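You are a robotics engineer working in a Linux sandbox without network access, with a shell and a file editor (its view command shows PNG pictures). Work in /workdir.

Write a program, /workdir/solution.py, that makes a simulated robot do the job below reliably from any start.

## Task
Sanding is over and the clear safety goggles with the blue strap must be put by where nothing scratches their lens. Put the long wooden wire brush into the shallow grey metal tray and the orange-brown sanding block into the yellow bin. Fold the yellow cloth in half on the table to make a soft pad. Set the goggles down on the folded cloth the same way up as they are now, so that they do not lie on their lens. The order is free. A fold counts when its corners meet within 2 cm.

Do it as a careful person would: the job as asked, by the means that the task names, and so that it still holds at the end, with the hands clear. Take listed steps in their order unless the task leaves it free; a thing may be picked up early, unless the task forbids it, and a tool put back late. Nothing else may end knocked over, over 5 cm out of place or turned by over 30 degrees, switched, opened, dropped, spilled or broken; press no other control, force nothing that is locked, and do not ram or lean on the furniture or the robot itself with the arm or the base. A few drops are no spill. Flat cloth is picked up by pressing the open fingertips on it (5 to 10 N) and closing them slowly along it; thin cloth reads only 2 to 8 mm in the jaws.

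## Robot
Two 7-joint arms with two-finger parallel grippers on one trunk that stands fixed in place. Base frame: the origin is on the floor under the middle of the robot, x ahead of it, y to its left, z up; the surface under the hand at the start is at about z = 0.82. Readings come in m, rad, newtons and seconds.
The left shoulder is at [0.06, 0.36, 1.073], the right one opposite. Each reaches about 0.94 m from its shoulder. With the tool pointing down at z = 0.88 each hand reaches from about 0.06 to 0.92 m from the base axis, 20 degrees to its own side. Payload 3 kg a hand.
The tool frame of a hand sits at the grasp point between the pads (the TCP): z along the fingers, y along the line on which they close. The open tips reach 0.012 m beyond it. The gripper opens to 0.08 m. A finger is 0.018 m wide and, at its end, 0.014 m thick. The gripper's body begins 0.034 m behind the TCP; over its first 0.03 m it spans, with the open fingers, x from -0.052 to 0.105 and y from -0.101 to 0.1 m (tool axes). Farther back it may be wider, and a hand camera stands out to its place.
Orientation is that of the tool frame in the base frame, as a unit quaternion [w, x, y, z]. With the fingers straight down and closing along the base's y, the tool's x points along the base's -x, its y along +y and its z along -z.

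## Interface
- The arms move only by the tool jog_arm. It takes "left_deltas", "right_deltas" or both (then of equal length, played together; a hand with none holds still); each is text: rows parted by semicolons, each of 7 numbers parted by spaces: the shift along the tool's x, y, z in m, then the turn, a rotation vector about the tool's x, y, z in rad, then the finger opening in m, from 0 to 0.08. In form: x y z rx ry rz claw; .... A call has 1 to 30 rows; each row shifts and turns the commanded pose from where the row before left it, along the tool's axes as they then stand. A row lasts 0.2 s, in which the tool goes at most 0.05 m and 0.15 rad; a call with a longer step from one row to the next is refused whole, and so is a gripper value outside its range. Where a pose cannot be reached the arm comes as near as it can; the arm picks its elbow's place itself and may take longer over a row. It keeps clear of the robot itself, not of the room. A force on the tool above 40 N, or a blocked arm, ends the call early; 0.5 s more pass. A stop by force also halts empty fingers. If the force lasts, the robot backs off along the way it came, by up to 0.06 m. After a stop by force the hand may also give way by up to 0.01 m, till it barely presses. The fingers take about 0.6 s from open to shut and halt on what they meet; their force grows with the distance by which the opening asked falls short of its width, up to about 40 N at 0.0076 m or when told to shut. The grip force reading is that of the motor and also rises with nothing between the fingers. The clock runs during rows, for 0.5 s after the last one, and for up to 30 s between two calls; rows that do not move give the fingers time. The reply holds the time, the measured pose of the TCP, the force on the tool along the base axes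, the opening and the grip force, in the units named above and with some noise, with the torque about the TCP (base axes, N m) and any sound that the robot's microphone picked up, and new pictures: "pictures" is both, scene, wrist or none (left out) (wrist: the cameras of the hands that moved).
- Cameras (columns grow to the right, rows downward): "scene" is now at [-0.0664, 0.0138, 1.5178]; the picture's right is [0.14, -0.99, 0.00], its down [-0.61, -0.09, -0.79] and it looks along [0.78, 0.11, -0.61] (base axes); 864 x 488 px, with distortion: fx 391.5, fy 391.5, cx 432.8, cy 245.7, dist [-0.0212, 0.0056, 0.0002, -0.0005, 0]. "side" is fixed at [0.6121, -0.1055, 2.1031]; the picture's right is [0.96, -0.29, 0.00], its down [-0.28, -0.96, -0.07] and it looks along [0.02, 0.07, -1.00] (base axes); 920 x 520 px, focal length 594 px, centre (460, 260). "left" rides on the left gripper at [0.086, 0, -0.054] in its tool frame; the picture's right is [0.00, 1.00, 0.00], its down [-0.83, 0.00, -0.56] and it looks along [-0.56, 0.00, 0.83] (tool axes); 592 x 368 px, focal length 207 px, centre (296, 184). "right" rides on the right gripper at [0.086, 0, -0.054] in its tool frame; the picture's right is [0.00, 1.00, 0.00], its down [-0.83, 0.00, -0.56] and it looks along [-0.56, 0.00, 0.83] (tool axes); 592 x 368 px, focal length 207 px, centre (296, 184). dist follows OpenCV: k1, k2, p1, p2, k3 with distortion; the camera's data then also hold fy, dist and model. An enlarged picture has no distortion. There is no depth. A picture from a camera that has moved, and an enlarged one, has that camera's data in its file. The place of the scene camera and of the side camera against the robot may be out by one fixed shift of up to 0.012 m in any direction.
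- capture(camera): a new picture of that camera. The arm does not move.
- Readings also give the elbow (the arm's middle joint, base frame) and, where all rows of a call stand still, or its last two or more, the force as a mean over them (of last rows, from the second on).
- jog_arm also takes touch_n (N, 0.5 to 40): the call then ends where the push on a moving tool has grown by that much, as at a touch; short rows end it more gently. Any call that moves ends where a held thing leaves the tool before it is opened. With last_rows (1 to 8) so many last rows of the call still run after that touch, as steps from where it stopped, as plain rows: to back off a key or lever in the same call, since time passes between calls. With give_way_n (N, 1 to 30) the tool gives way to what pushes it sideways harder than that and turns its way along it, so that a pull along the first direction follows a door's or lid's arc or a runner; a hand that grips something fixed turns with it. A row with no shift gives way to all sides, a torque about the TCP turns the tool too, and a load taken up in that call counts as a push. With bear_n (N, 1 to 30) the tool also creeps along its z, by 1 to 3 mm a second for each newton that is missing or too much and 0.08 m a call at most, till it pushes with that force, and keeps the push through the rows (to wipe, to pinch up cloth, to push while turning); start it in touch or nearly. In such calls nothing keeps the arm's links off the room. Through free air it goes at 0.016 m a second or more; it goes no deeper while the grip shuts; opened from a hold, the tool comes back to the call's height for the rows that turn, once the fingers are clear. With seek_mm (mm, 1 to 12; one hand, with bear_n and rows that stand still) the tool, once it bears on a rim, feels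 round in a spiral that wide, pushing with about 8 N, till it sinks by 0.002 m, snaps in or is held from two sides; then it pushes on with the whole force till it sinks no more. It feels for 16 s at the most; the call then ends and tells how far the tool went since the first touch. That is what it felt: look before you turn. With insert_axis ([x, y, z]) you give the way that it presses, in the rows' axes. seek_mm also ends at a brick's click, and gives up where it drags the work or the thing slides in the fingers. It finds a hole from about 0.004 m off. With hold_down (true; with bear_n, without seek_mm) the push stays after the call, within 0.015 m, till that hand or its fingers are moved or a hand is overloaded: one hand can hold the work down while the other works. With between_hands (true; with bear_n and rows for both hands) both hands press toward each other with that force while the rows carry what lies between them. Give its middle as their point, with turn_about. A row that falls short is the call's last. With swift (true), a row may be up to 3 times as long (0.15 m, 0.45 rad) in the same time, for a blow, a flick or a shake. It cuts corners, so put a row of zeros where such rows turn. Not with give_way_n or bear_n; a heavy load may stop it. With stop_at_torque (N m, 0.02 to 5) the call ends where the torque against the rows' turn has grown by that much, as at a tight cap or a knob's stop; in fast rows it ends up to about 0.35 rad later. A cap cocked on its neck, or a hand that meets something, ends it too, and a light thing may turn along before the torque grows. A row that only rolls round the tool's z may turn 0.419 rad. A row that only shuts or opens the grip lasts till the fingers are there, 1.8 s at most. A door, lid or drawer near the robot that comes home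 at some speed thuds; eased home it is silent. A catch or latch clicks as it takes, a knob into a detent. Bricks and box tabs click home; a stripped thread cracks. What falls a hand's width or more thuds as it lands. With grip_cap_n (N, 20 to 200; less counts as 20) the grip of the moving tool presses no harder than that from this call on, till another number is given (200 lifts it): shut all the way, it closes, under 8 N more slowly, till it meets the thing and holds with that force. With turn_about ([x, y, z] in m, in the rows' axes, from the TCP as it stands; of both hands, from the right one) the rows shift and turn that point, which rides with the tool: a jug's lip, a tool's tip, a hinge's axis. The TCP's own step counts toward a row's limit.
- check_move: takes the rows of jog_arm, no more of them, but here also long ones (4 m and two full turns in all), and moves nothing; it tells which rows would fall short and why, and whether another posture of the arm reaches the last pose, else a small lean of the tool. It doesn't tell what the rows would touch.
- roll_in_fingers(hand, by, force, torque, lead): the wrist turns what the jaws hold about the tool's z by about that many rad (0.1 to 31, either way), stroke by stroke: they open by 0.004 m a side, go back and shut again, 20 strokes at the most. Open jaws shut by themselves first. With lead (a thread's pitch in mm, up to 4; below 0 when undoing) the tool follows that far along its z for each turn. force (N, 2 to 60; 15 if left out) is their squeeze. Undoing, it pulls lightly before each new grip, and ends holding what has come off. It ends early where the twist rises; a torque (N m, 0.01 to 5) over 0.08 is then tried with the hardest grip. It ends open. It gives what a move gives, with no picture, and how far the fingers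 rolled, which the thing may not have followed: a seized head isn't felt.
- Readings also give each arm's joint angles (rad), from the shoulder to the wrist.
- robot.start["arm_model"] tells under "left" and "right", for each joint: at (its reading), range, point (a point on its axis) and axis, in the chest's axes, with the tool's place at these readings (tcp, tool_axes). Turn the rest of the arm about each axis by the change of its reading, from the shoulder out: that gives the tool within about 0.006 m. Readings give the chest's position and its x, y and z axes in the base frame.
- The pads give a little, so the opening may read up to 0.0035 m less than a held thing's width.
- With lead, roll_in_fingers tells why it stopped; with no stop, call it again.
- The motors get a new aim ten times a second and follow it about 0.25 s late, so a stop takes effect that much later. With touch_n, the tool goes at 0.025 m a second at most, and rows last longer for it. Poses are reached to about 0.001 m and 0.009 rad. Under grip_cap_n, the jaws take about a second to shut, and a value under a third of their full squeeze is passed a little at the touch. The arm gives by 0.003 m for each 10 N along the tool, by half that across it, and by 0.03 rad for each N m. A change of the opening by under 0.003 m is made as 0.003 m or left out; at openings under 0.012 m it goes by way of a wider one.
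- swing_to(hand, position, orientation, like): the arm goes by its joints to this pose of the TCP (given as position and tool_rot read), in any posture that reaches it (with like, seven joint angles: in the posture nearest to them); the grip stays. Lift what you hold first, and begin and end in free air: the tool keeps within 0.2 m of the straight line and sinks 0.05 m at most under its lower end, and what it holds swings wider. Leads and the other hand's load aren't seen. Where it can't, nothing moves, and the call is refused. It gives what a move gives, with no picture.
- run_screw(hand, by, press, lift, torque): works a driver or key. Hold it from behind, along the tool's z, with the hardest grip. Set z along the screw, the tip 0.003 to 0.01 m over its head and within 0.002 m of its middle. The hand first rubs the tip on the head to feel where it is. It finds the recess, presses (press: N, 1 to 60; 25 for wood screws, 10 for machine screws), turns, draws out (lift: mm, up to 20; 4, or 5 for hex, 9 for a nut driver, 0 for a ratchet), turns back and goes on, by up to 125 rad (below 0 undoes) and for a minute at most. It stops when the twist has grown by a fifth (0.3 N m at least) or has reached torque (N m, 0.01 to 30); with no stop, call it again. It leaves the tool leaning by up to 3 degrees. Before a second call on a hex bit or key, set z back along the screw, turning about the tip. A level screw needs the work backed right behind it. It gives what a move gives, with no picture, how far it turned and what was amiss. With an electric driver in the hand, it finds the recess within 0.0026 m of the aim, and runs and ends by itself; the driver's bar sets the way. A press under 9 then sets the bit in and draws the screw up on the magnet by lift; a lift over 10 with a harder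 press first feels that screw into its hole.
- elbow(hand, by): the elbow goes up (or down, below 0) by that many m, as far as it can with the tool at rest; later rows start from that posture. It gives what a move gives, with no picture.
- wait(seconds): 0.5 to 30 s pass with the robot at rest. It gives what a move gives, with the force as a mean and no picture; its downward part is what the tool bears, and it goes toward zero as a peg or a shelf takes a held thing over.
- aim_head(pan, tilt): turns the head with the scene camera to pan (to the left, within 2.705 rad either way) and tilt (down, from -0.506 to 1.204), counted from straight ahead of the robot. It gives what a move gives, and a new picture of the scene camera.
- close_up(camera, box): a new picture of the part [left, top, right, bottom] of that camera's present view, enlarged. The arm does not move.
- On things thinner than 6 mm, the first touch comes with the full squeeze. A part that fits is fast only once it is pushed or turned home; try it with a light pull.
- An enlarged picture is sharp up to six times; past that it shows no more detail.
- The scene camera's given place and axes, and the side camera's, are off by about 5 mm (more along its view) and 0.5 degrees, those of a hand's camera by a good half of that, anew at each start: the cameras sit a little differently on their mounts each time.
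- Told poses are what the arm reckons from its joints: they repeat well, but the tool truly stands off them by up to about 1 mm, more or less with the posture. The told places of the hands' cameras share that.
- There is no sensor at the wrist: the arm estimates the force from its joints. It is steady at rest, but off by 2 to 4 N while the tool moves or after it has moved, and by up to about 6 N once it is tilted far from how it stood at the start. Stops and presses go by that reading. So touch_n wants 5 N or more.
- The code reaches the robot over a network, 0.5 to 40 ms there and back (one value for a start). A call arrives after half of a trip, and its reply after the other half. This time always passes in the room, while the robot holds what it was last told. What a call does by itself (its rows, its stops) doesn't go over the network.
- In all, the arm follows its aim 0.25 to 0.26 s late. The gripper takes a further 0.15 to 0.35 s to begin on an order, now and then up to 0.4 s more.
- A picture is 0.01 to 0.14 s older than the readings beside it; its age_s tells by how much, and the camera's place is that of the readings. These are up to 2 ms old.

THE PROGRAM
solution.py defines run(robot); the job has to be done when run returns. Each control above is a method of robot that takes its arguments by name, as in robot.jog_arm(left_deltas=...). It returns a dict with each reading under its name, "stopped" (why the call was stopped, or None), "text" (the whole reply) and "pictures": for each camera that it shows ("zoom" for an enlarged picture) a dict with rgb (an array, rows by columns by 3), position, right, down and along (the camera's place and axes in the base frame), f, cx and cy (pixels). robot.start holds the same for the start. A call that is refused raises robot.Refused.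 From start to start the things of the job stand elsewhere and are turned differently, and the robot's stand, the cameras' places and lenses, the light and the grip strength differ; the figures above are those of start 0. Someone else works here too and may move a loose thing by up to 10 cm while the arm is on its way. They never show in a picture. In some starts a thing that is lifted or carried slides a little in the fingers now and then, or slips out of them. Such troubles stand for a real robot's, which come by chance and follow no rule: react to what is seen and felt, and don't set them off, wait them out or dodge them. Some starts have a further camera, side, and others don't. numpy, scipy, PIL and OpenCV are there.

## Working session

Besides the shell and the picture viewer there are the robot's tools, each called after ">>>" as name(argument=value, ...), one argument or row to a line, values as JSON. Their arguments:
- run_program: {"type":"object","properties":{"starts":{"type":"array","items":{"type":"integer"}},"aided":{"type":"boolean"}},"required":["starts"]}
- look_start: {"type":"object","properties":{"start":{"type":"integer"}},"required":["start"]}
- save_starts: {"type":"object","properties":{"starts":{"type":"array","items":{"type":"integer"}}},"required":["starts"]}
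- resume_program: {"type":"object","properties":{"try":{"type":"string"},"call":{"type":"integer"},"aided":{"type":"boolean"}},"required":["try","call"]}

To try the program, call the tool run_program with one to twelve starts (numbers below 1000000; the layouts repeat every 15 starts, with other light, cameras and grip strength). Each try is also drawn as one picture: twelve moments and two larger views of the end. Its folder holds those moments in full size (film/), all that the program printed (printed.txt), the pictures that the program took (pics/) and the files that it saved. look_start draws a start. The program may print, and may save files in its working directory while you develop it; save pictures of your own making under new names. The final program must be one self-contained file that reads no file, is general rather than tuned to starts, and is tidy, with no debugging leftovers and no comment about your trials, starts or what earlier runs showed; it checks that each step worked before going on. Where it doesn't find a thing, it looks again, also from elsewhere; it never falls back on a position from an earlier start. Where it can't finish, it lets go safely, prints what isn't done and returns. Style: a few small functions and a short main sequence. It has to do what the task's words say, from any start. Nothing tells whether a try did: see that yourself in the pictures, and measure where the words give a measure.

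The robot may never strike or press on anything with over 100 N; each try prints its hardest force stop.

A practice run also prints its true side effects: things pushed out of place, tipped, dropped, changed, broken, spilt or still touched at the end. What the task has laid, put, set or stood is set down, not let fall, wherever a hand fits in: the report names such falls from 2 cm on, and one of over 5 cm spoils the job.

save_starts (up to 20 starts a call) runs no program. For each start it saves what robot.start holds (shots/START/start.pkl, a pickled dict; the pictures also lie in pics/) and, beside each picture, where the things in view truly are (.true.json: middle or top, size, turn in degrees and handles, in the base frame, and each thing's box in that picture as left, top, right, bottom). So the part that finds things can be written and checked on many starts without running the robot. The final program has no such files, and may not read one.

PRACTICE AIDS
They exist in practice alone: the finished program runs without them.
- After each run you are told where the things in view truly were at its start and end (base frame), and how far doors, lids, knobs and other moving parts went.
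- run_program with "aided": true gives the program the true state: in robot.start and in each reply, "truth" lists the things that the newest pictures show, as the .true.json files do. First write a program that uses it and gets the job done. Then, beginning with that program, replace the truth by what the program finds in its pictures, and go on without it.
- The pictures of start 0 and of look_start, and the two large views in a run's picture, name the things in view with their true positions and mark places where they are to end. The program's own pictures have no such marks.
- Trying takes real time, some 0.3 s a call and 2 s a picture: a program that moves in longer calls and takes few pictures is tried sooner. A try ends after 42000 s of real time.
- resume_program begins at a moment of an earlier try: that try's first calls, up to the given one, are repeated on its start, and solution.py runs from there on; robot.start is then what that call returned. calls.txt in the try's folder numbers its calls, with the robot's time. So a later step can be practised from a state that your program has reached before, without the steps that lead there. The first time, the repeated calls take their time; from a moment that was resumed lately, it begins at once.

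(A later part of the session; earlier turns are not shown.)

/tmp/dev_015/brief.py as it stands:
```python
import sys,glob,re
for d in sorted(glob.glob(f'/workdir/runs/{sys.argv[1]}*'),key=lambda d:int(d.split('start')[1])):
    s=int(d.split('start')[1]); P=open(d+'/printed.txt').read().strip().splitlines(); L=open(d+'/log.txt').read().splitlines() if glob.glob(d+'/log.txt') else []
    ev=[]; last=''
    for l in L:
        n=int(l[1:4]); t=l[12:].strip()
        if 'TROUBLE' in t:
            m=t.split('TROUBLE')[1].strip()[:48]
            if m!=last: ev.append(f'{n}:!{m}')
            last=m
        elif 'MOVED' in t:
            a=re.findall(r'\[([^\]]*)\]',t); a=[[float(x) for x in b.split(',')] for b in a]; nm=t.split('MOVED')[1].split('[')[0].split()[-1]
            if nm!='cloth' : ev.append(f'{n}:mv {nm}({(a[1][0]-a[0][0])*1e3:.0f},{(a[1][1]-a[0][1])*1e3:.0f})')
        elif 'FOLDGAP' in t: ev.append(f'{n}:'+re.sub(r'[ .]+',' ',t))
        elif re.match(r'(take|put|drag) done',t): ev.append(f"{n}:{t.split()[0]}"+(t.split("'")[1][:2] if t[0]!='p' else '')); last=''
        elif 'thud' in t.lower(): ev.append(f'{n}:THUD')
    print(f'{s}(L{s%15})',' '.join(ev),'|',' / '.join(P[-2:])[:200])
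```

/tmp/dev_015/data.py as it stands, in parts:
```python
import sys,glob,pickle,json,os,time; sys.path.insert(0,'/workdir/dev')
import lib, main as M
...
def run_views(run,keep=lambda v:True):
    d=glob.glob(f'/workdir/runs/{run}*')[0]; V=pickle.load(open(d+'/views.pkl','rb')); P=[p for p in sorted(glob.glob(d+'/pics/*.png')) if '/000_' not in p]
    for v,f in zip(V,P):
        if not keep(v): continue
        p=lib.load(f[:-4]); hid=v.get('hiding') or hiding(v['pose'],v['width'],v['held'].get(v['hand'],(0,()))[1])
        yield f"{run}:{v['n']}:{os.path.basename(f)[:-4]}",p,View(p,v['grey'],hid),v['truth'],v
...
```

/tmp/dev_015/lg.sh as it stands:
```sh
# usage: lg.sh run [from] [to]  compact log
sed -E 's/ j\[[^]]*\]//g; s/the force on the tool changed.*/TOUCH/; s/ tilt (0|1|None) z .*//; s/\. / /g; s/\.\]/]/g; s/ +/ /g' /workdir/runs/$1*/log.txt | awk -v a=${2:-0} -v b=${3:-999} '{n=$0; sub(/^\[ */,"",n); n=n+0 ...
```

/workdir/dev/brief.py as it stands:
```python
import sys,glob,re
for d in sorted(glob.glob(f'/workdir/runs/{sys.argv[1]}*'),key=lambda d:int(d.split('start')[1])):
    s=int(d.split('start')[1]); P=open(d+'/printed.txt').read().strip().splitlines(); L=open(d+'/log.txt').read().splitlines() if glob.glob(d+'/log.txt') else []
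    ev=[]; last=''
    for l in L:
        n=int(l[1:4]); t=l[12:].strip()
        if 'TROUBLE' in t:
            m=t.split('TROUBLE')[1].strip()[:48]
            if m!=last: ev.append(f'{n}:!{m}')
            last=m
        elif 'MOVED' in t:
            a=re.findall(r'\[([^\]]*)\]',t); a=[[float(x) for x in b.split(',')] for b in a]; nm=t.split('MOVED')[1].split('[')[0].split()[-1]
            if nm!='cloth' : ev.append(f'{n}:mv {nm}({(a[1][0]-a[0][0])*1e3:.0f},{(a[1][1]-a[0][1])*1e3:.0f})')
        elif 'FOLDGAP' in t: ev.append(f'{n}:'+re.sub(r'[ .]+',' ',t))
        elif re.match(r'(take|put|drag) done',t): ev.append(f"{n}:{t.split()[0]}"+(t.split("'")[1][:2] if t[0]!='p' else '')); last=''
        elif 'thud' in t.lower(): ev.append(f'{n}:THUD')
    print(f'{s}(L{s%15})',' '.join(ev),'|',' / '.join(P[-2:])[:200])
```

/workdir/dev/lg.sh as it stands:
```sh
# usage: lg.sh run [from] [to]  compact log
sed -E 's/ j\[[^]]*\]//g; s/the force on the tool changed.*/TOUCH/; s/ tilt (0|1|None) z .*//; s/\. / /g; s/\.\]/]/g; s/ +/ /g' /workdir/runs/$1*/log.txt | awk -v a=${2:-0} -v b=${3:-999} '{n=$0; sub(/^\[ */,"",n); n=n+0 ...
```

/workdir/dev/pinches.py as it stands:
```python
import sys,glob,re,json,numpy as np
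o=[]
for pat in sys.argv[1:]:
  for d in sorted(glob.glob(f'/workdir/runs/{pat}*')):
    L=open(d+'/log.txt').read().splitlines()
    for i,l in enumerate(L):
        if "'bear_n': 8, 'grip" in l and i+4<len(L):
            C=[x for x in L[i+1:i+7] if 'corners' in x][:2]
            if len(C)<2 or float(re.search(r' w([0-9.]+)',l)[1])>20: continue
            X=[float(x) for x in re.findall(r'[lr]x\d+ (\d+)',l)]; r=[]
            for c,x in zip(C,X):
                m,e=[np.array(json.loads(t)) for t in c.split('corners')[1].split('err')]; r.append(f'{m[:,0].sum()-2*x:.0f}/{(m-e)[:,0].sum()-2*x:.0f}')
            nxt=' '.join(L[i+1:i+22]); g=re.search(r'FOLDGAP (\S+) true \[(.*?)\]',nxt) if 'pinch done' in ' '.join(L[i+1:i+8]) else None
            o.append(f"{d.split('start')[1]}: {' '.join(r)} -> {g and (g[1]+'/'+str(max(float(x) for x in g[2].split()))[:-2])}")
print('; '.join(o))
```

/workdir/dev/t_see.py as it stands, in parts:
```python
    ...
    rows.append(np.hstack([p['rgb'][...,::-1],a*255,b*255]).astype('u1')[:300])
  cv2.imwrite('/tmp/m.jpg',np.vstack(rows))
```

```bash
cd /workdir; rm -rf /tmp/dev_016; cp -r dev /tmp/dev_016; python3 dev/brief.py 016 | grep '!\|^45' | cut -c1-420; grep "MOVED pol" runs/016_start44/log.txt | head -2 | cut -c1-110; sh dev/lg.sh 016_start44 39 58 | grep -i "plan_\|fit brush\| lx\|fit cloth" | cut -c1-100 | tail -22; python3 dev/pinches.py 016
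```

```text
39(L9) 11:mv block(-69,-3) 13:!the hand met something on its way down to the bl 24:takebl 32:put 40:takebr 48:!the brush slipped out 61:takebr 69:put 89:FOLDGAP 4 true [4 5 5 4 ] 96:takego 104:put | All done. / calls 110 t 248.4 cpu 47
44(L14) 10:takebl 18:put 24:mv brush(-56,73) 26:!the jaws missed the brush 38:takebr 39:!stopped in row 16 (left hand): the held thing le 52:takebr 60:put 80:FOLDGAP -2 true [3 7 7 3 ] 87:takego 95:put | All done. / calls 101 t 221.4 cpu 44
45(L0) 13:takebl 19:put 27:takebl 35:put 43:takebr 51:put 72:FOLDGAP 2 true [3 4 4 3 ] 79:takego 87:put | All done. / calls 93 t 204.4 cpu 35
[ 39 105.0]   ** MOVED polishing cloth [0.549, -0.019, 0.821] -> [0.525, -0.04, 0.823] None None
[ 74 174.9]   ** MOVED polishing cloth [0.532, -0.041, 0.823] -> [0.43, -0.015, 0.899] None None
[ 39 105.0] lx21 594 -192 905 ypr -67 -15 6 w0.0 F[2, 2, 1] stopped in row 16 (left hand): the held 
[ 40 105.9] lx2 594 -192 905 ypr -67 -15 6 w0.0 F[2, 2, 1] 
[ 41 107.4] lx2 594 -192 905 ypr -67 -15 6 w79.9 F[2, 1, 1] 
[ 42 109.3] lx7 593 -192 1035 ypr -67 -15 6 w79.9 F[2, 1, 0] 
[ 43 113.0] lx15 441 240 1221 ypr -0 -10 0 w79.9 F[1, 1, 0] | rx15 460 -270 1220 ypr 0 -10 0 w79.9 F
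[ 45 113.0] fit cloth 0.89 [528 -36] -14 err [3 4] -14
[ 45 113.0] fit cloth 0.88 [519 -38] -17 err [-6 2] -17
[ 45 113.0] fit brush 0.84 [ 672 -184] -54 err [3 2] 0
[ 45 113.0] fit brush 0.87 [ 668 -181] -55 err [-0 5] -1
[ 45 113.0] plan_taking cost 1.0 right s-27 653 -160 845 ypr 125 0 0 r0.538 0.2s
[ 46 121.1] lx10 440 561 1201 ypr -34 0 0 w79.9 F[1, 0, -1] 
[ 48 125.4] fit cloth 0.75 [517 -43] -17 err [-8 -3] -17
[ 48 125.4] fit brush 0.85 [ 668 -187] -54 err [-0 -1] 0
[ 52 136.7] plan_putting cost 0.8 right s-27 569 -322 849 ypr 66 0 -8 r0.399 0.0s
[ 55 140.0] plan_putting cost 0.8 right s-27 569 -322 849 ypr 66 0 -8 r0.399 0.0s
39: -4/4 2/5 -> 4/5; 40: 1/-4 8/-2 -> 0/5; 42: 1/0 0/3 -> 2/6; 43: 4/0 5/4 -> -1/6; 44: 16/8 -13/-10 -> -2/7; 45: 0/1 2/6 -> 2/4; 46: -1/0 4/-1 -> 8/6; 47: -3/-4 3/6 -> -3/6; 50: 0/-1 -1/9 -> 6/4; 56: 1/-4 -1/4 -> 4/8
```

```bash
cd /workdir; sh dev/lg.sh 016_start44 37 39 | cut -c1-110; sh dev/lg.sh 016_start39 40 53 | grep -v "fit [cgt]\|fit b[il]\|view right" | cut -c1-125; python3 - <<'EOF'
import sys; sys.path.insert(0,'/workdir/dev')
from data import *
out=[]
for run,ns in (('016_start44',(44,74-4)),('016_start39',(42,53,))):
  for tag,p,v,T,d in run_views(run,lambda v:v['n'] in ns):
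    im=np.ascontiguousarray(p['rgb'][...,::-1]); cv2.putText(im,tag,(2,14),0,0.5,(0,255,0)); out.append(im)
while len(out)%2: out.append(out[0]*0)
cv2.imwrite('/tmp/m.jpg',cv2.resize(np.vstack([np.hstack(out[i:i+2]) for i in range(0,len(out),2)]),None,fx=0.9,fy=0.9,interpolation=cv2.INTER_AREA))
EOF
```

```text
[ 37 99.4] lx11 788 132 845 ypr 25 -15 0 w79.7 F[2, 1, 1] {'touch_n': 5} 
[ 38 101.4] lx2 788 132 845 ypr 25 -15 0 w28.1 F[1, 1, 2] {'grip_cap_n': 200} 
[ 38 101.4] take done ['brush']
[ 38 101.4] plan_putting cost 1.6 left s-53 559 -294 849 ypr -90 -15 8 r0.681 0.0s
[ 39 105.0] ** MOVED polishing cloth [0.549, -0.019, 0.821] -> [0.525, -0.04, 0.823] None None
[ 39 105.0] lx21 594 -192 905 ypr -67 -15 6 w0.0 F[2, 2, 1] stopped in row 16 (left hand): the held thing left
[ 39 105.0] put TROUBLE stopped in row 16 (left hand): the held thing left the tool; the commanded pose is now
[ 40 109.3] lx2 824 183 846 ypr -8 -15 -0 w28.0 F[-1, 1, -2] {'grip_cap_n': 200} 
[ 40 109.3] take done ['brush']
[ 40 109.3] plan_putting cost 0.4 left s0 565 -252 850 ypr -66 -15 0 r0.659 0.0s
[ 41 114.8] lx24 564 -252 902 ypr -66 -15 0 w28.0 F[0, 0, -2] 
[ 42 114.8] view left HELD brush at [-1 -0 7] yaw 0 tilt 0
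[ 43 114.8] plan_putting cost 0.4 left s0 565 -252 850 ypr -66 -15 0 r0.659 0.0s
[ 44 117.2] lx4 565 -253 904 ypr -66 -15 0 w28.0 F[-1, 1, -1] 
[ 45 119.5] lx9 566 -253 876 ypr -66 -15 0 w0.0 F[-1, 0, -1] {'touch_n': 8} stopped in row 7 (left hand): the held thing left
[ 46 120.6] lx16 566 -253 876 ypr -66 -15 0 w0.0 F[0, 1, -1] {'touch_n': 5} stopped in row 3 (left hand): TOUCH
[ 47 122.0] lx16 566 -253 876 ypr -66 -15 0 w0.0 F[0, 1, 1] {'touch_n': 8} stopped in row 4 (left hand): TOUCH
[ 47 122.0] plan_putting cost 0.4 left s0 565 -252 850 ypr -114 -15 0 r0.685 0.0s
[ 48 124.3] lx9 566 -253 904 ypr -114 -15 0 w0.0 F[-1, 0, -1] 
[ 48 124.3] put TROUBLE the brush slipped out
[ 49 125.3] lx2 565 -253 904 ypr -114 -15 0 w0.0 F[-1, 0, -1] 
[ 50 127.0] lx2 565 -253 904 ypr -114 -15 0 w80.0 F[-1, 0, -1] 
[ 51 128.9] lx7 564 -253 1034 ypr -114 -15 0 w80.0 F[0, 0, -1] 
[ 51 128.9] let_go done []
[ 52 134.0] lx19 442 240 1220 ypr -0 -10 -0 w80.0 F[1, -1, 0] | rx19 460 -271 1219 ypr 0 -10 -0 w80.0 F[0, 1, 0] 
[ 53 134.0] view left
```

View /tmp/m.jpg

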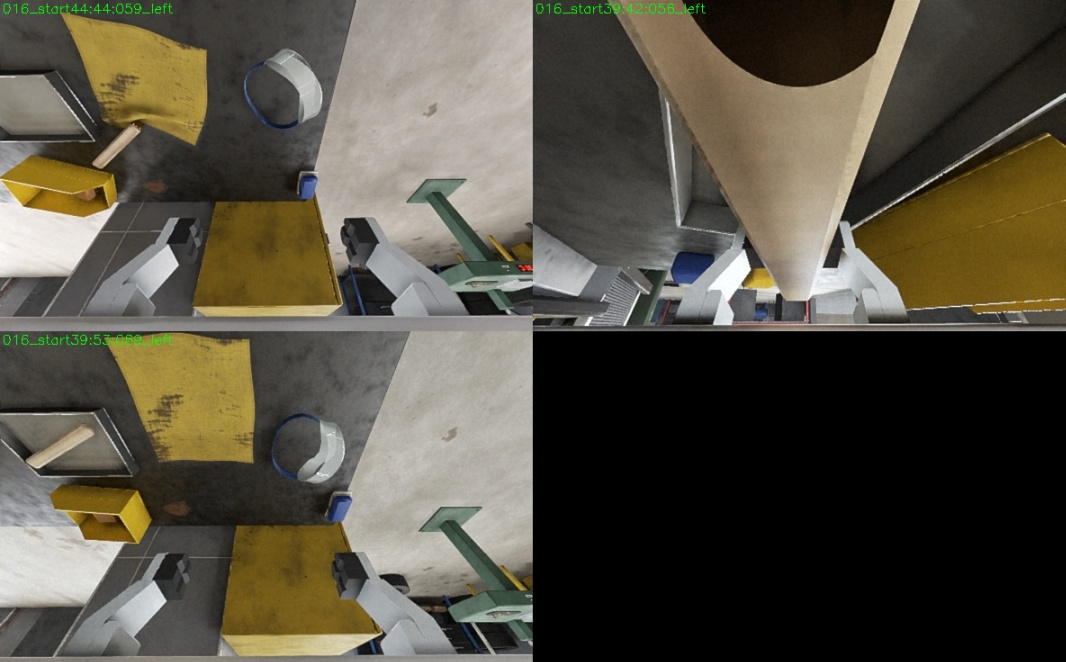

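```bash
cd /workdir && ls && ls dev && wc -l dev/p*.py
```

```text
dev
pics
runs
shots
solution.py
start0
__pycache__
brief.py
build.sh
data.py
devlog.py
joints.py
lg.sh
lib.py
m.jpg
m2.jpg
main.py
mont.py
p1_shapes.py
p2_see.py
p3_move.py
p4_plan.py
p5_bench.py
p6_job.py
p7_cloth.py
p8_main.py
pinches.py
sc0.jpg
sc1.jpg
sd0.jpg
sd1.jpg
sub.py
summ.py
t_bin.py
t_bin2.py
t_carry.py
t_fit.py
t_plan.py
t_see.py
   97 dev/p1_shapes.py
  144 dev/p2_see.py
  165 dev/p3_move.py
  104 dev/p4_plan.py
  136 dev/p5_bench.py
  187 dev/p6_job.py
  114 dev/p7_cloth.py
   24 dev/p8_main.py
   15 dev/pinches.py
  986 total
```

```bash
cd /workdir/dev && cat p1_shapes.py p2_see.py
```

```text
"""Brush into the tray, block into the bin, cloth folded in half, goggles onto the cloth.

Things are found by fitting their outlines to the hand cameras' pictures. Grips and set-downs
are chosen against a height map of the bench, and each step is checked with a new look.
A thing's place is (x, y, yaw); a hand's pose is (x, y, z, yaw, roll, pitch).
"""
import contextlib
import itertools
from collections import namedtuple

import cv2
import numpy as np
from scipy.ndimage import maximum_filter
from scipy.spatial.transform import Rotation

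HANDS = ("left", "right")
SIDE = {"left": 1, "right": -1}
OTHER = {"left": "right", "right": "left"}
TABLE = 0.82
OPEN = 0.08


class Trouble(Exception):
    """A step did not go as planned."""


# ---------------------------------------------------------------- shapes

def combos(*values):
    return np.array(list(itertools.product(*values)), float)


def slab(x, y, bottom, top):
    return combos((-x, x), (-y, y), (bottom, top))


def walls(outline, bottom=None):
    """Upright panels that hang from a line of points, down to the bench or by a given depth."""
    top = np.array(outline, float)
    foot = top * [1, 1, 0] if bottom is None else top - [0, 0, bottom]
    return [np.r_[top[i:i + 2], foot[i:i + 2]] for i in range(len(top) - 1)]


def mirrored(half):
    return [(-x, y, z) for x, y, z in half[::-1]] + list(half)


BLOCK = [np.r_[slab(0.054, 0.032, 0.004, 0.027), slab(0.047, 0.025, 0.027, 0.035)]]
BRUSH = [np.r_[slab(0.115, 0.014, 0.026, 0.034), slab(0.111, 0.01, 0.022, 0.038)]]
TRAY_RIM = mirrored([(0, 0.0835, 0.035), (0.1285, 0.0835, 0.035), (0.1285, -0.0835, 0.035), (0, -0.0835, 0.035)])
BIN = walls(mirrored([(0, 0.11, 0.1), (0.075, 0.11, 0.1), (0.075, -0.055, 0.1), (0.075, -0.073, 0.083),
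                      (0.075, -0.092, 0.067), (0.075, -0.11, 0.05), (0, -0.11, 0.05)]))
BIN_FACES = [np.r_[combos((x,), (-0.11, 0.11), (0.047,)), combos((x,), (-0.055, 0.11), (0.096,))] for x in (-0.075, 0.075)] + [
    combos((-0.075, 0.075), (0.11,), (0.047, 0.096)), slab(0.075, 0.11, 0, 0.047)]
STRAP = walls(mirrored([(0.016, 0.078, 0.026), (0.044, 0.069, 0.029), (0.066, 0.052, 0.034),
                        (0.079, 0.026, 0.042), (0.079, -0.002, 0.0485)]), 0.02)
FRAME = [np.array(mirrored([(0.035, -0.032, 0.077), (0.035, -0.078, 0.077)]))] + [
    combos((side * 0.035, side * 0.08), (-0.07, -0.005), (0, 0.074)) for side in (-1, 1)]
CLOTH = [slab(0.13, 0.13, 0, 0.002)]
PAD = [slab(0.0625, 0.13, 0, 0.006)]

# The parts that show the colour, their extra thickness, the parts that are in the hand's way,
# the turn after which the thing looks the same, and the overlap that counts as having seen it.
Shape = namedtuple("Shape", "colour coloured thickness solid period least_fit")
SHAPES = {
    "brush": Shape("wood", BRUSH, 0, BRUSH, np.pi, 0.5),
    "block": Shape("orange", BLOCK, 0, BLOCK, np.pi, 0.5),
    "goggles": Shape("blue", STRAP, 0.0021, STRAP + FRAME, 2 * np.pi, 0.53),
    "tray": Shape("bright line", walls(TRAY_RIM, 0.001), 0.003, walls(TRAY_RIM), np.pi, 0.45),
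    "bin": Shape("deep yellow", BIN_FACES, 0, BIN, 2 * np.pi, 0.55),
    "cloth": Shape("yellow", CLOTH, 0, CLOTH, np.pi / 2, 0.7),
    "pad": Shape("yellow", PAD, 0, PAD, np.pi, 0.45),
}
TOPPLED = {"brush": [SHAPES["brush"]._replace(coloured=[slab(0.115, 0.006, 0.016, 0.028)])]}


def turned(points, yaw):
    c, s = np.cos(yaw), np.sin(yaw)
    return np.asarray(points) @ np.array([[c, s, 0], [-s, c, 0], [0, 0, 1]])


def placed(points, place):
    return turned(points, place[2]) + [place[0], place[1], TABLE]


def wrapped(angle, period=2 * np.pi):
    return (angle + period / 2) % period - period / 2


def fill(image, points, value=1):
    hull = cv2.convexHull(np.round(np.clip(points, -3000, 3000) * 8).astype(np.int32))
    cv2.fillConvexPoly(image, hull, value, shift=3)


def grown(image, cells):
    return cv2.dilate(image, cv2.getStructuringElement(cv2.MORPH_ELLIPSE, (2 * cells + 1,) * 2))


# ---------------------------------------------------------------- seeing

COLOURS = {  # ranges of hue (degrees from yellow toward red), chroma and lightness, against the bench's grey
    "wood": ((19, 55), (0.12, 0.38), (0.45, 9)),
    "orange": ((25, 55), (0.33, 0.95), (0.25, 9)),
    "yellow": ((-10, 23), (0.42, 1.0), (-0.3, 9)),
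    "deep yellow": ((-10, 30), (0.76, 9), (-9, 9)),
    "blue": ((175, 245), (0.17, 9), (-9, 9)),
}


Fit = namedtuple("Fit", "quality covered place")


def tints(rgb):
    red, green, blue = np.log(cv2.GaussianBlur(rgb.astype(np.float32), (0, 0), 0.6) + 8).transpose(2, 0, 1)
    return np.dstack([red - green, green - blue, red])


def grey_of(picture):
    """The camera's colour cast and exposure, from its darker neutral pixels."""
    pixels = tints(picture["rgb"])
    neutral = (np.hypot(pixels[..., 0], pixels[..., 1]) < 0.45) & (picture["rgb"].max(2) < 245)
    return np.percentile(pixels[neutral], 30, axis=0).astype(np.float32)


def between(values, limits, softness):
    return np.clip(np.minimum(values - limits[0], limits[1] - values) / softness + 0.5, 0, 1)


class View:
    """One undistorted picture, with the parts blanked that the hands and their loads hide."""

    def __init__(self, picture, grey, hiding=()):
        self.eye = np.array(picture["position"], float)
        lens = [[picture["f"], 0, picture["cx"]], [0, picture["f"], picture["cy"]], [0, 0, 1]]
        self.camera = np.array(lens) @ np.array([picture["right"], picture["down"], picture["along"]])
        red, yellow, self.light = (tints(picture["rgb"]) - grey).transpose(2, 0, 1).copy()
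        self.hue, self.chroma = (np.degrees(np.arctan2(red, yellow)) + 90) % 360 - 90, np.hypot(red, yellow)
        self.overexposed = between(picture["rgb"][..., 0].astype(np.float32), (243, 999), 12)
        hidden = np.zeros(red.shape, np.uint8)
        for part in hiding:
            rays = (part - self.eye) @ self.camera.T
            if rays[:, 2].max() > 0:
                fill(hidden, rays[:, :2] / np.maximum(rays[:, 2:], 0.005))
        self.clear = 1 - grown(hidden, 6).astype(np.float32)

    def likeness(self, colour):
        if colour == "bright line":
            ridge = cv2.morphologyEx(self.light, cv2.MORPH_TOPHAT, np.ones((7, 7)))
            return grown(between(ridge, (0.25, 9), 0.4) * between(self.chroma, (-1, 0.2), 0.1), 1) * self.clear
        hue, chroma, light = COLOURS[colour]
        return (between(self.hue, (hue[0] - 28 * self.overexposed, hue[1]), 8) * between(self.chroma, chroma, min(chroma[0] / 2, 0.2))
                * between(self.light, light, 0.4) * self.clear)

    def from_above(self, image, corner, size, z, cell=0.001):
        """The image laid onto the level z, with columns along x and rows along y."""
        plane = np.c_[[cell, 0, 0], [0, cell, 0], np.r_[corner, z] - self.eye]
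        return cv2.warpPerspective(image.astype(np.float32), self.camera @ plane, size,
                                   flags=cv2.WARP_INVERSE_MAP | cv2.INTER_LINEAR)

    def outline(self, parts, place, corner, size, z, cell, thickness=0.0):
        """How from_above shows these parts if they stand at this place."""
        image = np.zeros(size[::-1], np.uint8)
        for part in parts:
            rays = placed(part, place) - self.eye
            fill(image, (self.eye[:2] + rays[:, :2] * (z - self.eye[2]) / np.minimum(rays[:, 2:], -0.01) - corner) / cell)
        return grown(image, round(thickness / cell))


def half_span(view, shape, near, z):
    """How far the outline can reach from the thing's middle, as seen from above."""
    rays = np.vstack([placed(np.vstack(shape.coloured), (*near, yaw)) for yaw in np.arange(0, 6.3, 0.4)]) - view.eye
    return min(np.abs(view.eye[:2] + rays[:, :2] * (z - view.eye[2]) / rays[:, 2:] - near).max() + 0.025, 0.35)


def search(view, shape, likeness, near, radius, z, cell=0.004):
    """Rough places within radius of near, with the best fitting ones first."""
    half, shift = int(half_span(view, shape, near, z) / cell), int(radius / cell)
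    side = 2 * (half + shift) + 1
    colour, clear = (cv2.resize(view.from_above(image, near - (half + shift + 0.375) * cell, (4 * side,) * 2, z, cell / 4),
                                (side, side), interpolation=cv2.INTER_AREA) for image in (likeness, view.clear))
    yaws, overlaps = np.arange(0, shape.period, np.radians(5)), []
    for yaw in yaws:
        inside = np.float32(view.outline(shape.coloured, (*near, yaw), near - half * cell, (2 * half + 1,) * 2, z, cell, shape.thickness))
        union = cv2.matchTemplate(np.dstack([0.4 + 0.6 * clear, colour]), np.dstack([inside, grown(inside, 3) - inside]), cv2.TM_CCORR)
        overlaps.append(cv2.matchTemplate(colour, inside, cv2.TM_CCORR) / (union + 1))
    overlaps = np.array(overlaps)
    peaks = np.argwhere(overlaps == maximum_filter(overlaps, (1, 15, 15)))
    turn, row, column = peaks[np.argsort(-overlaps[tuple(peaks.T)])[:1500]].T
    return np.c_[near + (np.c_[column, row] - shift) * cell, yaws[turn]]


def refine(view, shape, likeness, place, z, cell=0.001):
    """Nudges a place until the outline covers the most colour."""
    half = int((half_span(view, shape, place[:2], z) + 0.02) / cell)
    corner, size = place[:2] - half * cell, (2 * half + 1,) * 2
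    colour, clear = (view.from_above(image, corner, size, z, cell) for image in (likeness, view.clear))
    gain = colour - 0.3 * clear

    def outline(at, parts=shape.coloured):
        return view.outline(parts, at, corner, size, z, cell, shape.thickness)

    def covered(at):
        inside = outline(at)
        return cv2.mean(gain, inside)[0] * cv2.countNonZero(inside)

    best = covered(place)
    for step in (0.004, 0.002, 0.001, 0.0005):
        for _ in range(12):
            tries = place + step * np.r_[np.eye(3), -np.eye(3)] * [1, 1, 12]
            scores = [covered(at) for at in tries]
            if max(scores) <= best:
                break
            best, place = max(scores), tries[np.argmax(scores)]
    purity = np.sum(colour * grown(outline(place), 4)) / (np.sum(colour * grown(outline(place), 18)) + 1)
    parts = [outline(place, [part]) for part in shape.coloured]
    shown = np.abs([cv2.mean(colour + 0.25 * (1 - clear), part)[0] for part in parts])
    return Fit(purity * np.average(np.sqrt(shown), weights=np.sqrt([cv2.countNonZero(part) + 1 for part in parts])) ** 2, best, place)


def distinct(rows, differ, count):
    """The first rows that differ from all that were picked before them."""
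    while len(rows) and count:
        yield rows[0]
        rows, count = rows[differ(rows, rows[0])], count - 1


def locate(view, shape, near, radius, far_edge):
    """The best fit on the bench near a place: at the likeliest spots, each turned several ways."""
    likeness, z = view.likeness(shape.colour), TABLE + np.vstack(shape.coloured)[:, 2].mean()
    fits = [refine(view, shape, likeness, near, z)]
    fits[0] = Fit(fits[0].quality + 0.03, fits[0].covered * 1.02, fits[0].place)
    spots = search(view, shape, likeness, near[:2], radius, z)[:, :2]
    spots = spots[spots[:, 0] < far_edge]
    for spot in distinct(spots, lambda a, b: np.linalg.norm(a - b, axis=1) > 0.1, round(12 * radius)):
        places = search(view, shape, likeness, spot, 0.06, z)
        fits += [refine(view, shape, likeness, place, z)
                 for place in distinct(places, lambda a, b: abs(wrapped(a[:, 2] - b[2], shape.period)) > 0.9, 4)]
    best = max(fits, key=lambda fit: fit.quality * (fit.place[0] < far_edge - 0.02))
    best = max((fit for fit in fits if np.linalg.norm(fit.place[:2] - best.place[:2]) < 0.07), key=lambda fit: fit.covered)
    x, y, yaw = best.place
    return Fit(best.quality * (x < far_edge - 0.02), best.covered, np.array([x, y, near[2] + wrapped(yaw - near[2], shape.period)]))
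```

```bash
cd /workdir/dev && cat p3_move.py p4_plan.py
```

```text
# ---------------------------------------------------------------- moving

DOWN = np.diag([-1.0, 1.0, -1.0])
HOVER = np.array([0, 0, 0.13, 0, 0, 0])


def prism(section, half_width):
    return np.array([(x, y, z) for x, z in section for y in (-half_width, half_width)])


BODY = combos((-0.021, 0.021), (-0.101, 0.101), (-0.11, -0.034))
WRIST = slab(0.055, 0.055, -0.3, -0.11)
FITTINGS = [combos((-0.052, -0.031), (-0.016, 0.016), (-0.08, -0.043)),
            prism([(0.075, -0.061), (0.094, -0.049), (0.091, -0.085), (0.11, -0.072)], 0.014),
            prism([(0.028, -0.087), (0.08, -0.067), (0.028, -0.097), (0.08, -0.077)], 0.006)]


def fingers(opening):
    section = [(0, 0.012), (0.014, 0.012), (0, -0.034), (0.028, -0.034)]
    return [np.array([(x, side * (opening / 2 + y), z) for y, z in section for x in (-0.009, 0.009)]) for side in (-1, 1)]


def edge_points(boxes, spacing=0.009):
    return np.unique(np.vstack([np.linspace(box[i], box[i | bit], int(np.linalg.norm(box[i] - box[i | bit]) / spacing) + 2)
                                for box in boxes for i in range(8) for bit in (1, 2, 4) if not i & bit]).round(4), axis=0)


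def hand_points(opening):
    return edge_points([BODY] + FITTINGS + fingers(opening))


def box_points(name):
    """Points along the edges of the box round a thing, from the bench up."""
    points = np.vstack(SHAPES[name].solid)
    return edge_points([combos(*np.c_[points.min(0) * [1, 1, 0], points.max(0)])], 0.02)


def axes_of(poses):
    """Tool axes. At yaw 0 the camera is on the robot's side; pitch raises the camera."""
    return Rotation.from_euler("ZXY", poses[..., 3:]).as_matrix() @ DOWN


def shoulder(hand):
    return np.array([0.06, 0.36 * SIDE[hand], 1.073])


def twist(hand, poses):
    """How far the last joint is from the middle of its range."""
    out = poses[..., :2] - shoulder(hand)[:2]
    return wrapped(poses[..., 3] - np.arctan2(out[..., 1], out[..., 0]) + SIDE[hand] * np.pi / 4)


def unwound(hand, pose):
    out = pose[:2] - shoulder(hand)[:2]
    return np.r_[pose[:3], np.arctan2(out[1], out[0]) - SIDE[hand] * np.pi / 4 + twist(hand, pose), pose[4:]]


def stretch(hand, poses):
    """Distance from the shoulder to the wrist, which a straight arm makes 0.719."""
    fingers_way = axes_of(poses)[..., 2]
    flange = poses[..., :3] - 0.207 * fingers_way - shoulder(hand)
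    along = np.sum(flange * fingers_way, -1)
    return np.hypot(along, np.sqrt(np.sum(flange ** 2, -1) - along ** 2) - 0.088)


def route(hand, start, goal, reach=0.68):
    """The poses on the way to a goal. Far moves and wide turns are made within this reach, away from the back wall."""
    def drawn_in(pose):
        out = pose[:2] - shoulder(hand)[:2]
        return np.r_[shoulder(hand)[:2] + out * min(1, reach / np.linalg.norm(out)), pose[2:]]

    middle = [start, goal] if close(start, goal, 0.15, 0.5) else [drawn_in(start), drawn_in(goal)]
    return np.array([unwound(hand, pose) for pose in (start, *middle, goal)])


def spaced(ways, step):
    """The ways, cut alike into rows that are no longer than step."""
    legs = np.abs([np.diff(way, axis=0) for way in ways])
    counts = np.ceil(np.maximum(np.linalg.norm(legs[..., :3], axis=-1) / step, legs[..., 3:].sum(-1) / 0.14).max(0)).astype(int)
    return [np.vstack([way[:1]] + [np.linspace(a, b, count + 1)[1:] for a, b, count in zip(way, way[1:], counts)]) for way in ways]


class Arms:
    def __init__(self, robot):
        self.robot, self.state = robot, robot.start
        self.claw = dict.fromkeys(HANDS, OPEN)

    def pose(self, hand):
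        w, x, y, z = self.state[hand + "_tool_rot"]
        turn = Rotation.from_quat([x, y, z, w]) * Rotation.from_matrix(DOWN)
        return unwound(hand, np.r_[self.state[hand + "_position"], turn.as_euler("ZXY")])

    def width(self, hand):
        return self.state[hand + "_grip_width"]

    def jog(self, rows, **options):
        """Plays each hand's rows. Gives the reason if they were stopped."""
        for first in range(0, len(next(iter(rows.values()))), 30):
            texts = {hand + "_deltas": "; ".join(" ".join(f"{value:.5f}" for value in row) for row in rows[hand][first:first + 30])
                     for hand in rows}
            try:
                self.state = self.robot.jog_arm(**texts, **options)
            except self.robot.Refused as refusal:
                raise Trouble(refusal)
            if self.state["stopped"]:
                return self.state["stopped"]

    def move(self, paths, step=0.04, **options):
        """Takes each hand through its poses in straight lines. Gives the reason if that was stopped."""
        ways = [np.array([self.pose(hand)] + [unwound(hand, pose) for pose in path]) for hand, path in paths.items()]
        rows = {}
        for hand, way in zip(paths, spaced(ways, step)):
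            poses = np.r_[way, way[-1:]]
            axes = Rotation.from_matrix(axes_of(poses))
            back = axes[:-1].inv()
            rows[hand] = np.c_[back.apply(np.diff(poses[:, :3], axis=0)), (back * axes[1:]).as_rotvec(), [self.claw[hand]] * len(back)]
        return self.jog(rows, **options)

    def go(self, paths, step=0.04):
        """A move through free air, which has to arrive."""
        for _ in range(2):
            stopped = self.move(paths, step)
            if stopped:
                raise Trouble(stopped)
            if all(close(self.pose(hand), path[-1], 0.005, 0.06) for hand, path in paths.items()):
                return
            paths = {hand: path[-1:] for hand, path in paths.items()}
        raise Trouble("an arm did not get to its pose")

    def travel(self, goals):
        """Goes to poses above the bench, straight up first."""
        paths = {}
        for hand, goal in goals.items():
            start, goal = self.pose(hand), np.array(goal, float)
            if not close(start, goal, 0.005, 0.03):
                start[2] = max(start[2], min(goal[2], TABLE + 0.16))
                paths[hand] = route(hand, start, goal)
        if paths:
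            self.go(paths)

    def relax(self):
        """Swings an arm back to its first posture, at the same pose, if its elbow has wandered off."""
        for hand in HANDS:
            if abs(self.state[hand + "_joint angles"][2]) > 0.7:
                with contextlib.suppress(self.robot.Refused):
                    self.state = self.robot.swing_to(hand=hand, position=self.state[hand + "_position"], orientation=self.state[hand + "_tool_rot"],
                                                     like=self.robot.start[hand + "_joint angles"])

    def lower(self, hand, pose):
        """Goes down to a pose, slowly at the end, or until a touch is felt twice. Gives how far above it that was."""
        self.move({hand: [pose + HOVER * 0.15]}, 0.005, touch_n=8)
        for touch in (5, 8):
            if self.pose(hand)[2] > pose[2] + 0.006:
                self.move({hand: [pose]}, 0.002, touch_n=touch)
        return self.pose(hand)[2] - pose[2]

    def grip(self, openings, **options):
        self.claw.update(openings)
        self.jog({hand: [[0] * 6 + [opening]] * 2 for hand, opening in openings.items()}, **options)


def close(pose, other, distance, angle):
    return np.linalg.norm(pose[:3] - other[:3]) < distance and np.abs(wrapped(pose[3:] - other[3:])).max() < angle


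# ---------------------------------------------------------------- choosing grips and spots

MAP_CORNER, MAP_SIZE, MAP_CELL = np.array([0.2, -1.0]), (550, 900), 0.002
CLEARANCES, CLEARANCE_COSTS = (0.014, 0.008, 0.004), np.array([[0], [1], [3]])  # room left round the hand

# Where a thing is gripped (across, height), the top of the gripped faces, how far along it the grip may lie,
# the jaws' opening, the widths that it may read, the squeeze, and how far the hand may pitch and roll.
Handle = namedtuple("Handle", "across height top along opening widths squeeze pitches rolls")
HANDLES = {
    "brush": Handle(0, 0.025, 0.038, np.linspace(-0.08, 0.08, 7), OPEN, (0.01, 0.043), 200, (-15, 0, 12, 24, 36, 48), (8, 16, 24)),
    "block": Handle(0, 0.023, 0.031, np.linspace(-0.036, 0.036, 7), OPEN, (0.028, 0.073), 200, (-12, 0, 10, 20, 30, 40, 50), (5, 10, 15, 20)),
    "goggles": Handle(-0.057, 0.066, 0.076, (0,), 0.07, (0.015, 0.055), 20, (0, 15, 30), (8,)),
}
FINGERTIPS = Handle(0, 0.05, 0.052, (-0.015, 0), 0.012, (0, 0), 200, (-35, -25, 25, 35, 45, 55), ())

# Where a thing goes: into or onto what, that one's inner half size and floor height, the thing's feet,
# how far over the edge they may seem to be, and the spots there to choose from.
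Goal = namedtuple("Goal", "name half_size floor feet slack spots")
GOALS = {
    "brush": Goal("tray", (0.127, 0.082), 0.004, slab(0.115, 0.014, 0, 0), 0.003,
                  combos((0,), (-0.03, 0, 0.03), np.radians((-24, -12, 0, 12, 24, 156, 168, 180, 192, 204)))),
    "block": Goal("bin", (0.072, 0.107), 0.004, slab(0.056, 0.034, 0, 0), 0.03,
                  np.r_[combos((-0.005, 0, 0.005), np.arange(-0.06, 0.01, 0.012), (0, np.pi)),
                        combos((0,), (-0.03, 0.03), (np.pi / 2, -np.pi / 2))]),
    "goggles": Goal("pad", (0.0625, 0.13), 0.004, np.array([(-0.04, -0.045, 0), (0.04, -0.045, 0), (0, 0.075, 0)]), 0.003,
                    combos((0,), (0,), (0, np.pi))),
}

Grip = namedtuple("Grip", "hand handle flip along pitch")
Plan = namedtuple("Plan", "cost grip pose spot")


def map_cells(points):
    cells = np.clip(((points[..., :2] - MAP_CORNER) / MAP_CELL + 0.5).astype(int), 0, np.array(MAP_SIZE) - 1)
    return cells[..., 1], cells[..., 0]


def height_map(things):
    heights = np.zeros(MAP_SIZE[::-1], np.float32)
    parts = [placed(part, place) for name, place in things.items() for part in SHAPES[name].solid]
    for part in sorted(parts, key=lambda part: part[:, 2].max()):
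        fill(heights, (part[:, :2] - MAP_CORNER) / MAP_CELL, part[:, 2].max())
    return heights


def margin(name, place, goal_place):
    """How far inside its goal's edges a thing's feet are."""
    feet = turned(placed(GOALS[name].feet, place) - [*goal_place[:2], 0], -goal_place[2])
    return np.min(GOALS[name].half_size - np.abs(feet[:, :2]))


def goal_spots(name, goal_place):
    """Rows of (x, y, yaw, floor height, cost)."""
    goal = GOALS[name]
    places = [np.r_[placed([*spot[:2], 0], goal_place)[:2], goal_place[2] + spot[2]] for spot in goal.spots]
    margins = np.array([margin(name, place, goal_place) for place in places])
    return np.c_[places, [goal.floor] * len(places), np.maximum(0.018 - margins, 0) / 0.005][margins > 0.007]


def hand_poses(grip, spots):
    """The hand's poses, at each roll, for a thing at these spots, with what each costs by itself."""
    handle = grip.handle
    rolls = np.radians(np.r_[0, handle.rolls, np.negative(handle.rolls)])
    spots, roll = np.repeat(spots, len(rolls), 0), np.tile(rolls, len(spots))
    x, y, yaw, floor, cost = spots.T
    poses = np.c_[x + grip.along * np.cos(yaw) - handle.across * np.sin(yaw), y + grip.along * np.sin(yaw) + handle.across * np.cos(yaw),
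                  TABLE + floor + handle.height, yaw + grip.flip, roll, np.full(len(x), grip.pitch)]
    reach = np.maximum(stretch(grip.hand, poses), stretch(grip.hand, poses + HOVER))
    cost = cost + (roll / 0.22) ** 2 + np.maximum(reach - 0.69, 0) / 0.015 + np.maximum(abs(twist(grip.hand, poses)) - 2, 0)
    usable = (reach < 0.714) & (abs(twist(grip.hand, poses)) < 2.55)
    return poses[usable], cost[usable], spots[usable]


def rises(poses, points, maps):
    """How far each pose has to be raised to clear each of the height maps."""
    points = poses[:, None, :3] + points @ axes_of(poses).transpose(0, 2, 1)
    cells = map_cells(points)
    return np.maximum([(heights[cells] - points[..., 2]).max(1, initial=0) for heights in maps], 0)


def best_pose(grip, spots, maps, points, failed, taking):
    """The cheapest way for this grip to take a thing from a spot, or to set it down at one of several."""
    handle = grip.handle
    poses, cost, spots = hand_poses(grip, spots)
    if not len(poses):
        return Plan(np.inf, grip, None, None)
    for pose in failed:
        cost = cost + 4 * (np.abs(wrapped(poses - pose)[:, [0, 1, 3, 4, 5]] * [15, 15, 1, 1, 1]).max(1) < 0.15)
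    rise = rises(poses, points, maps)
    higher_tip = handle.height - 0.012 + handle.widths[1] / 2 * np.abs(np.sin(poses[:, 4]))
    most_rise = handle.top - 0.003 - higher_tip if taking else 0.042
    cost = np.where(rise <= most_rise, cost + CLEARANCE_COSTS + rise / 0.004, np.inf)
    level, best = np.unravel_index(np.argmin(cost), cost.shape)
    return Plan(cost[level, best], grip, poses[best] + [0, 0, rise[level, best], 0, 0, 0], spots[best])


def grips_of(handle):
    return [Grip(*grip) for grip in itertools.product(HANDS, [handle], (0, np.pi), handle.along, np.radians(handle.pitches))]


def awkwardness(grip):
    return (grip.along / 0.06) ** 2 + (grip.pitch / 0.6) ** 2
```

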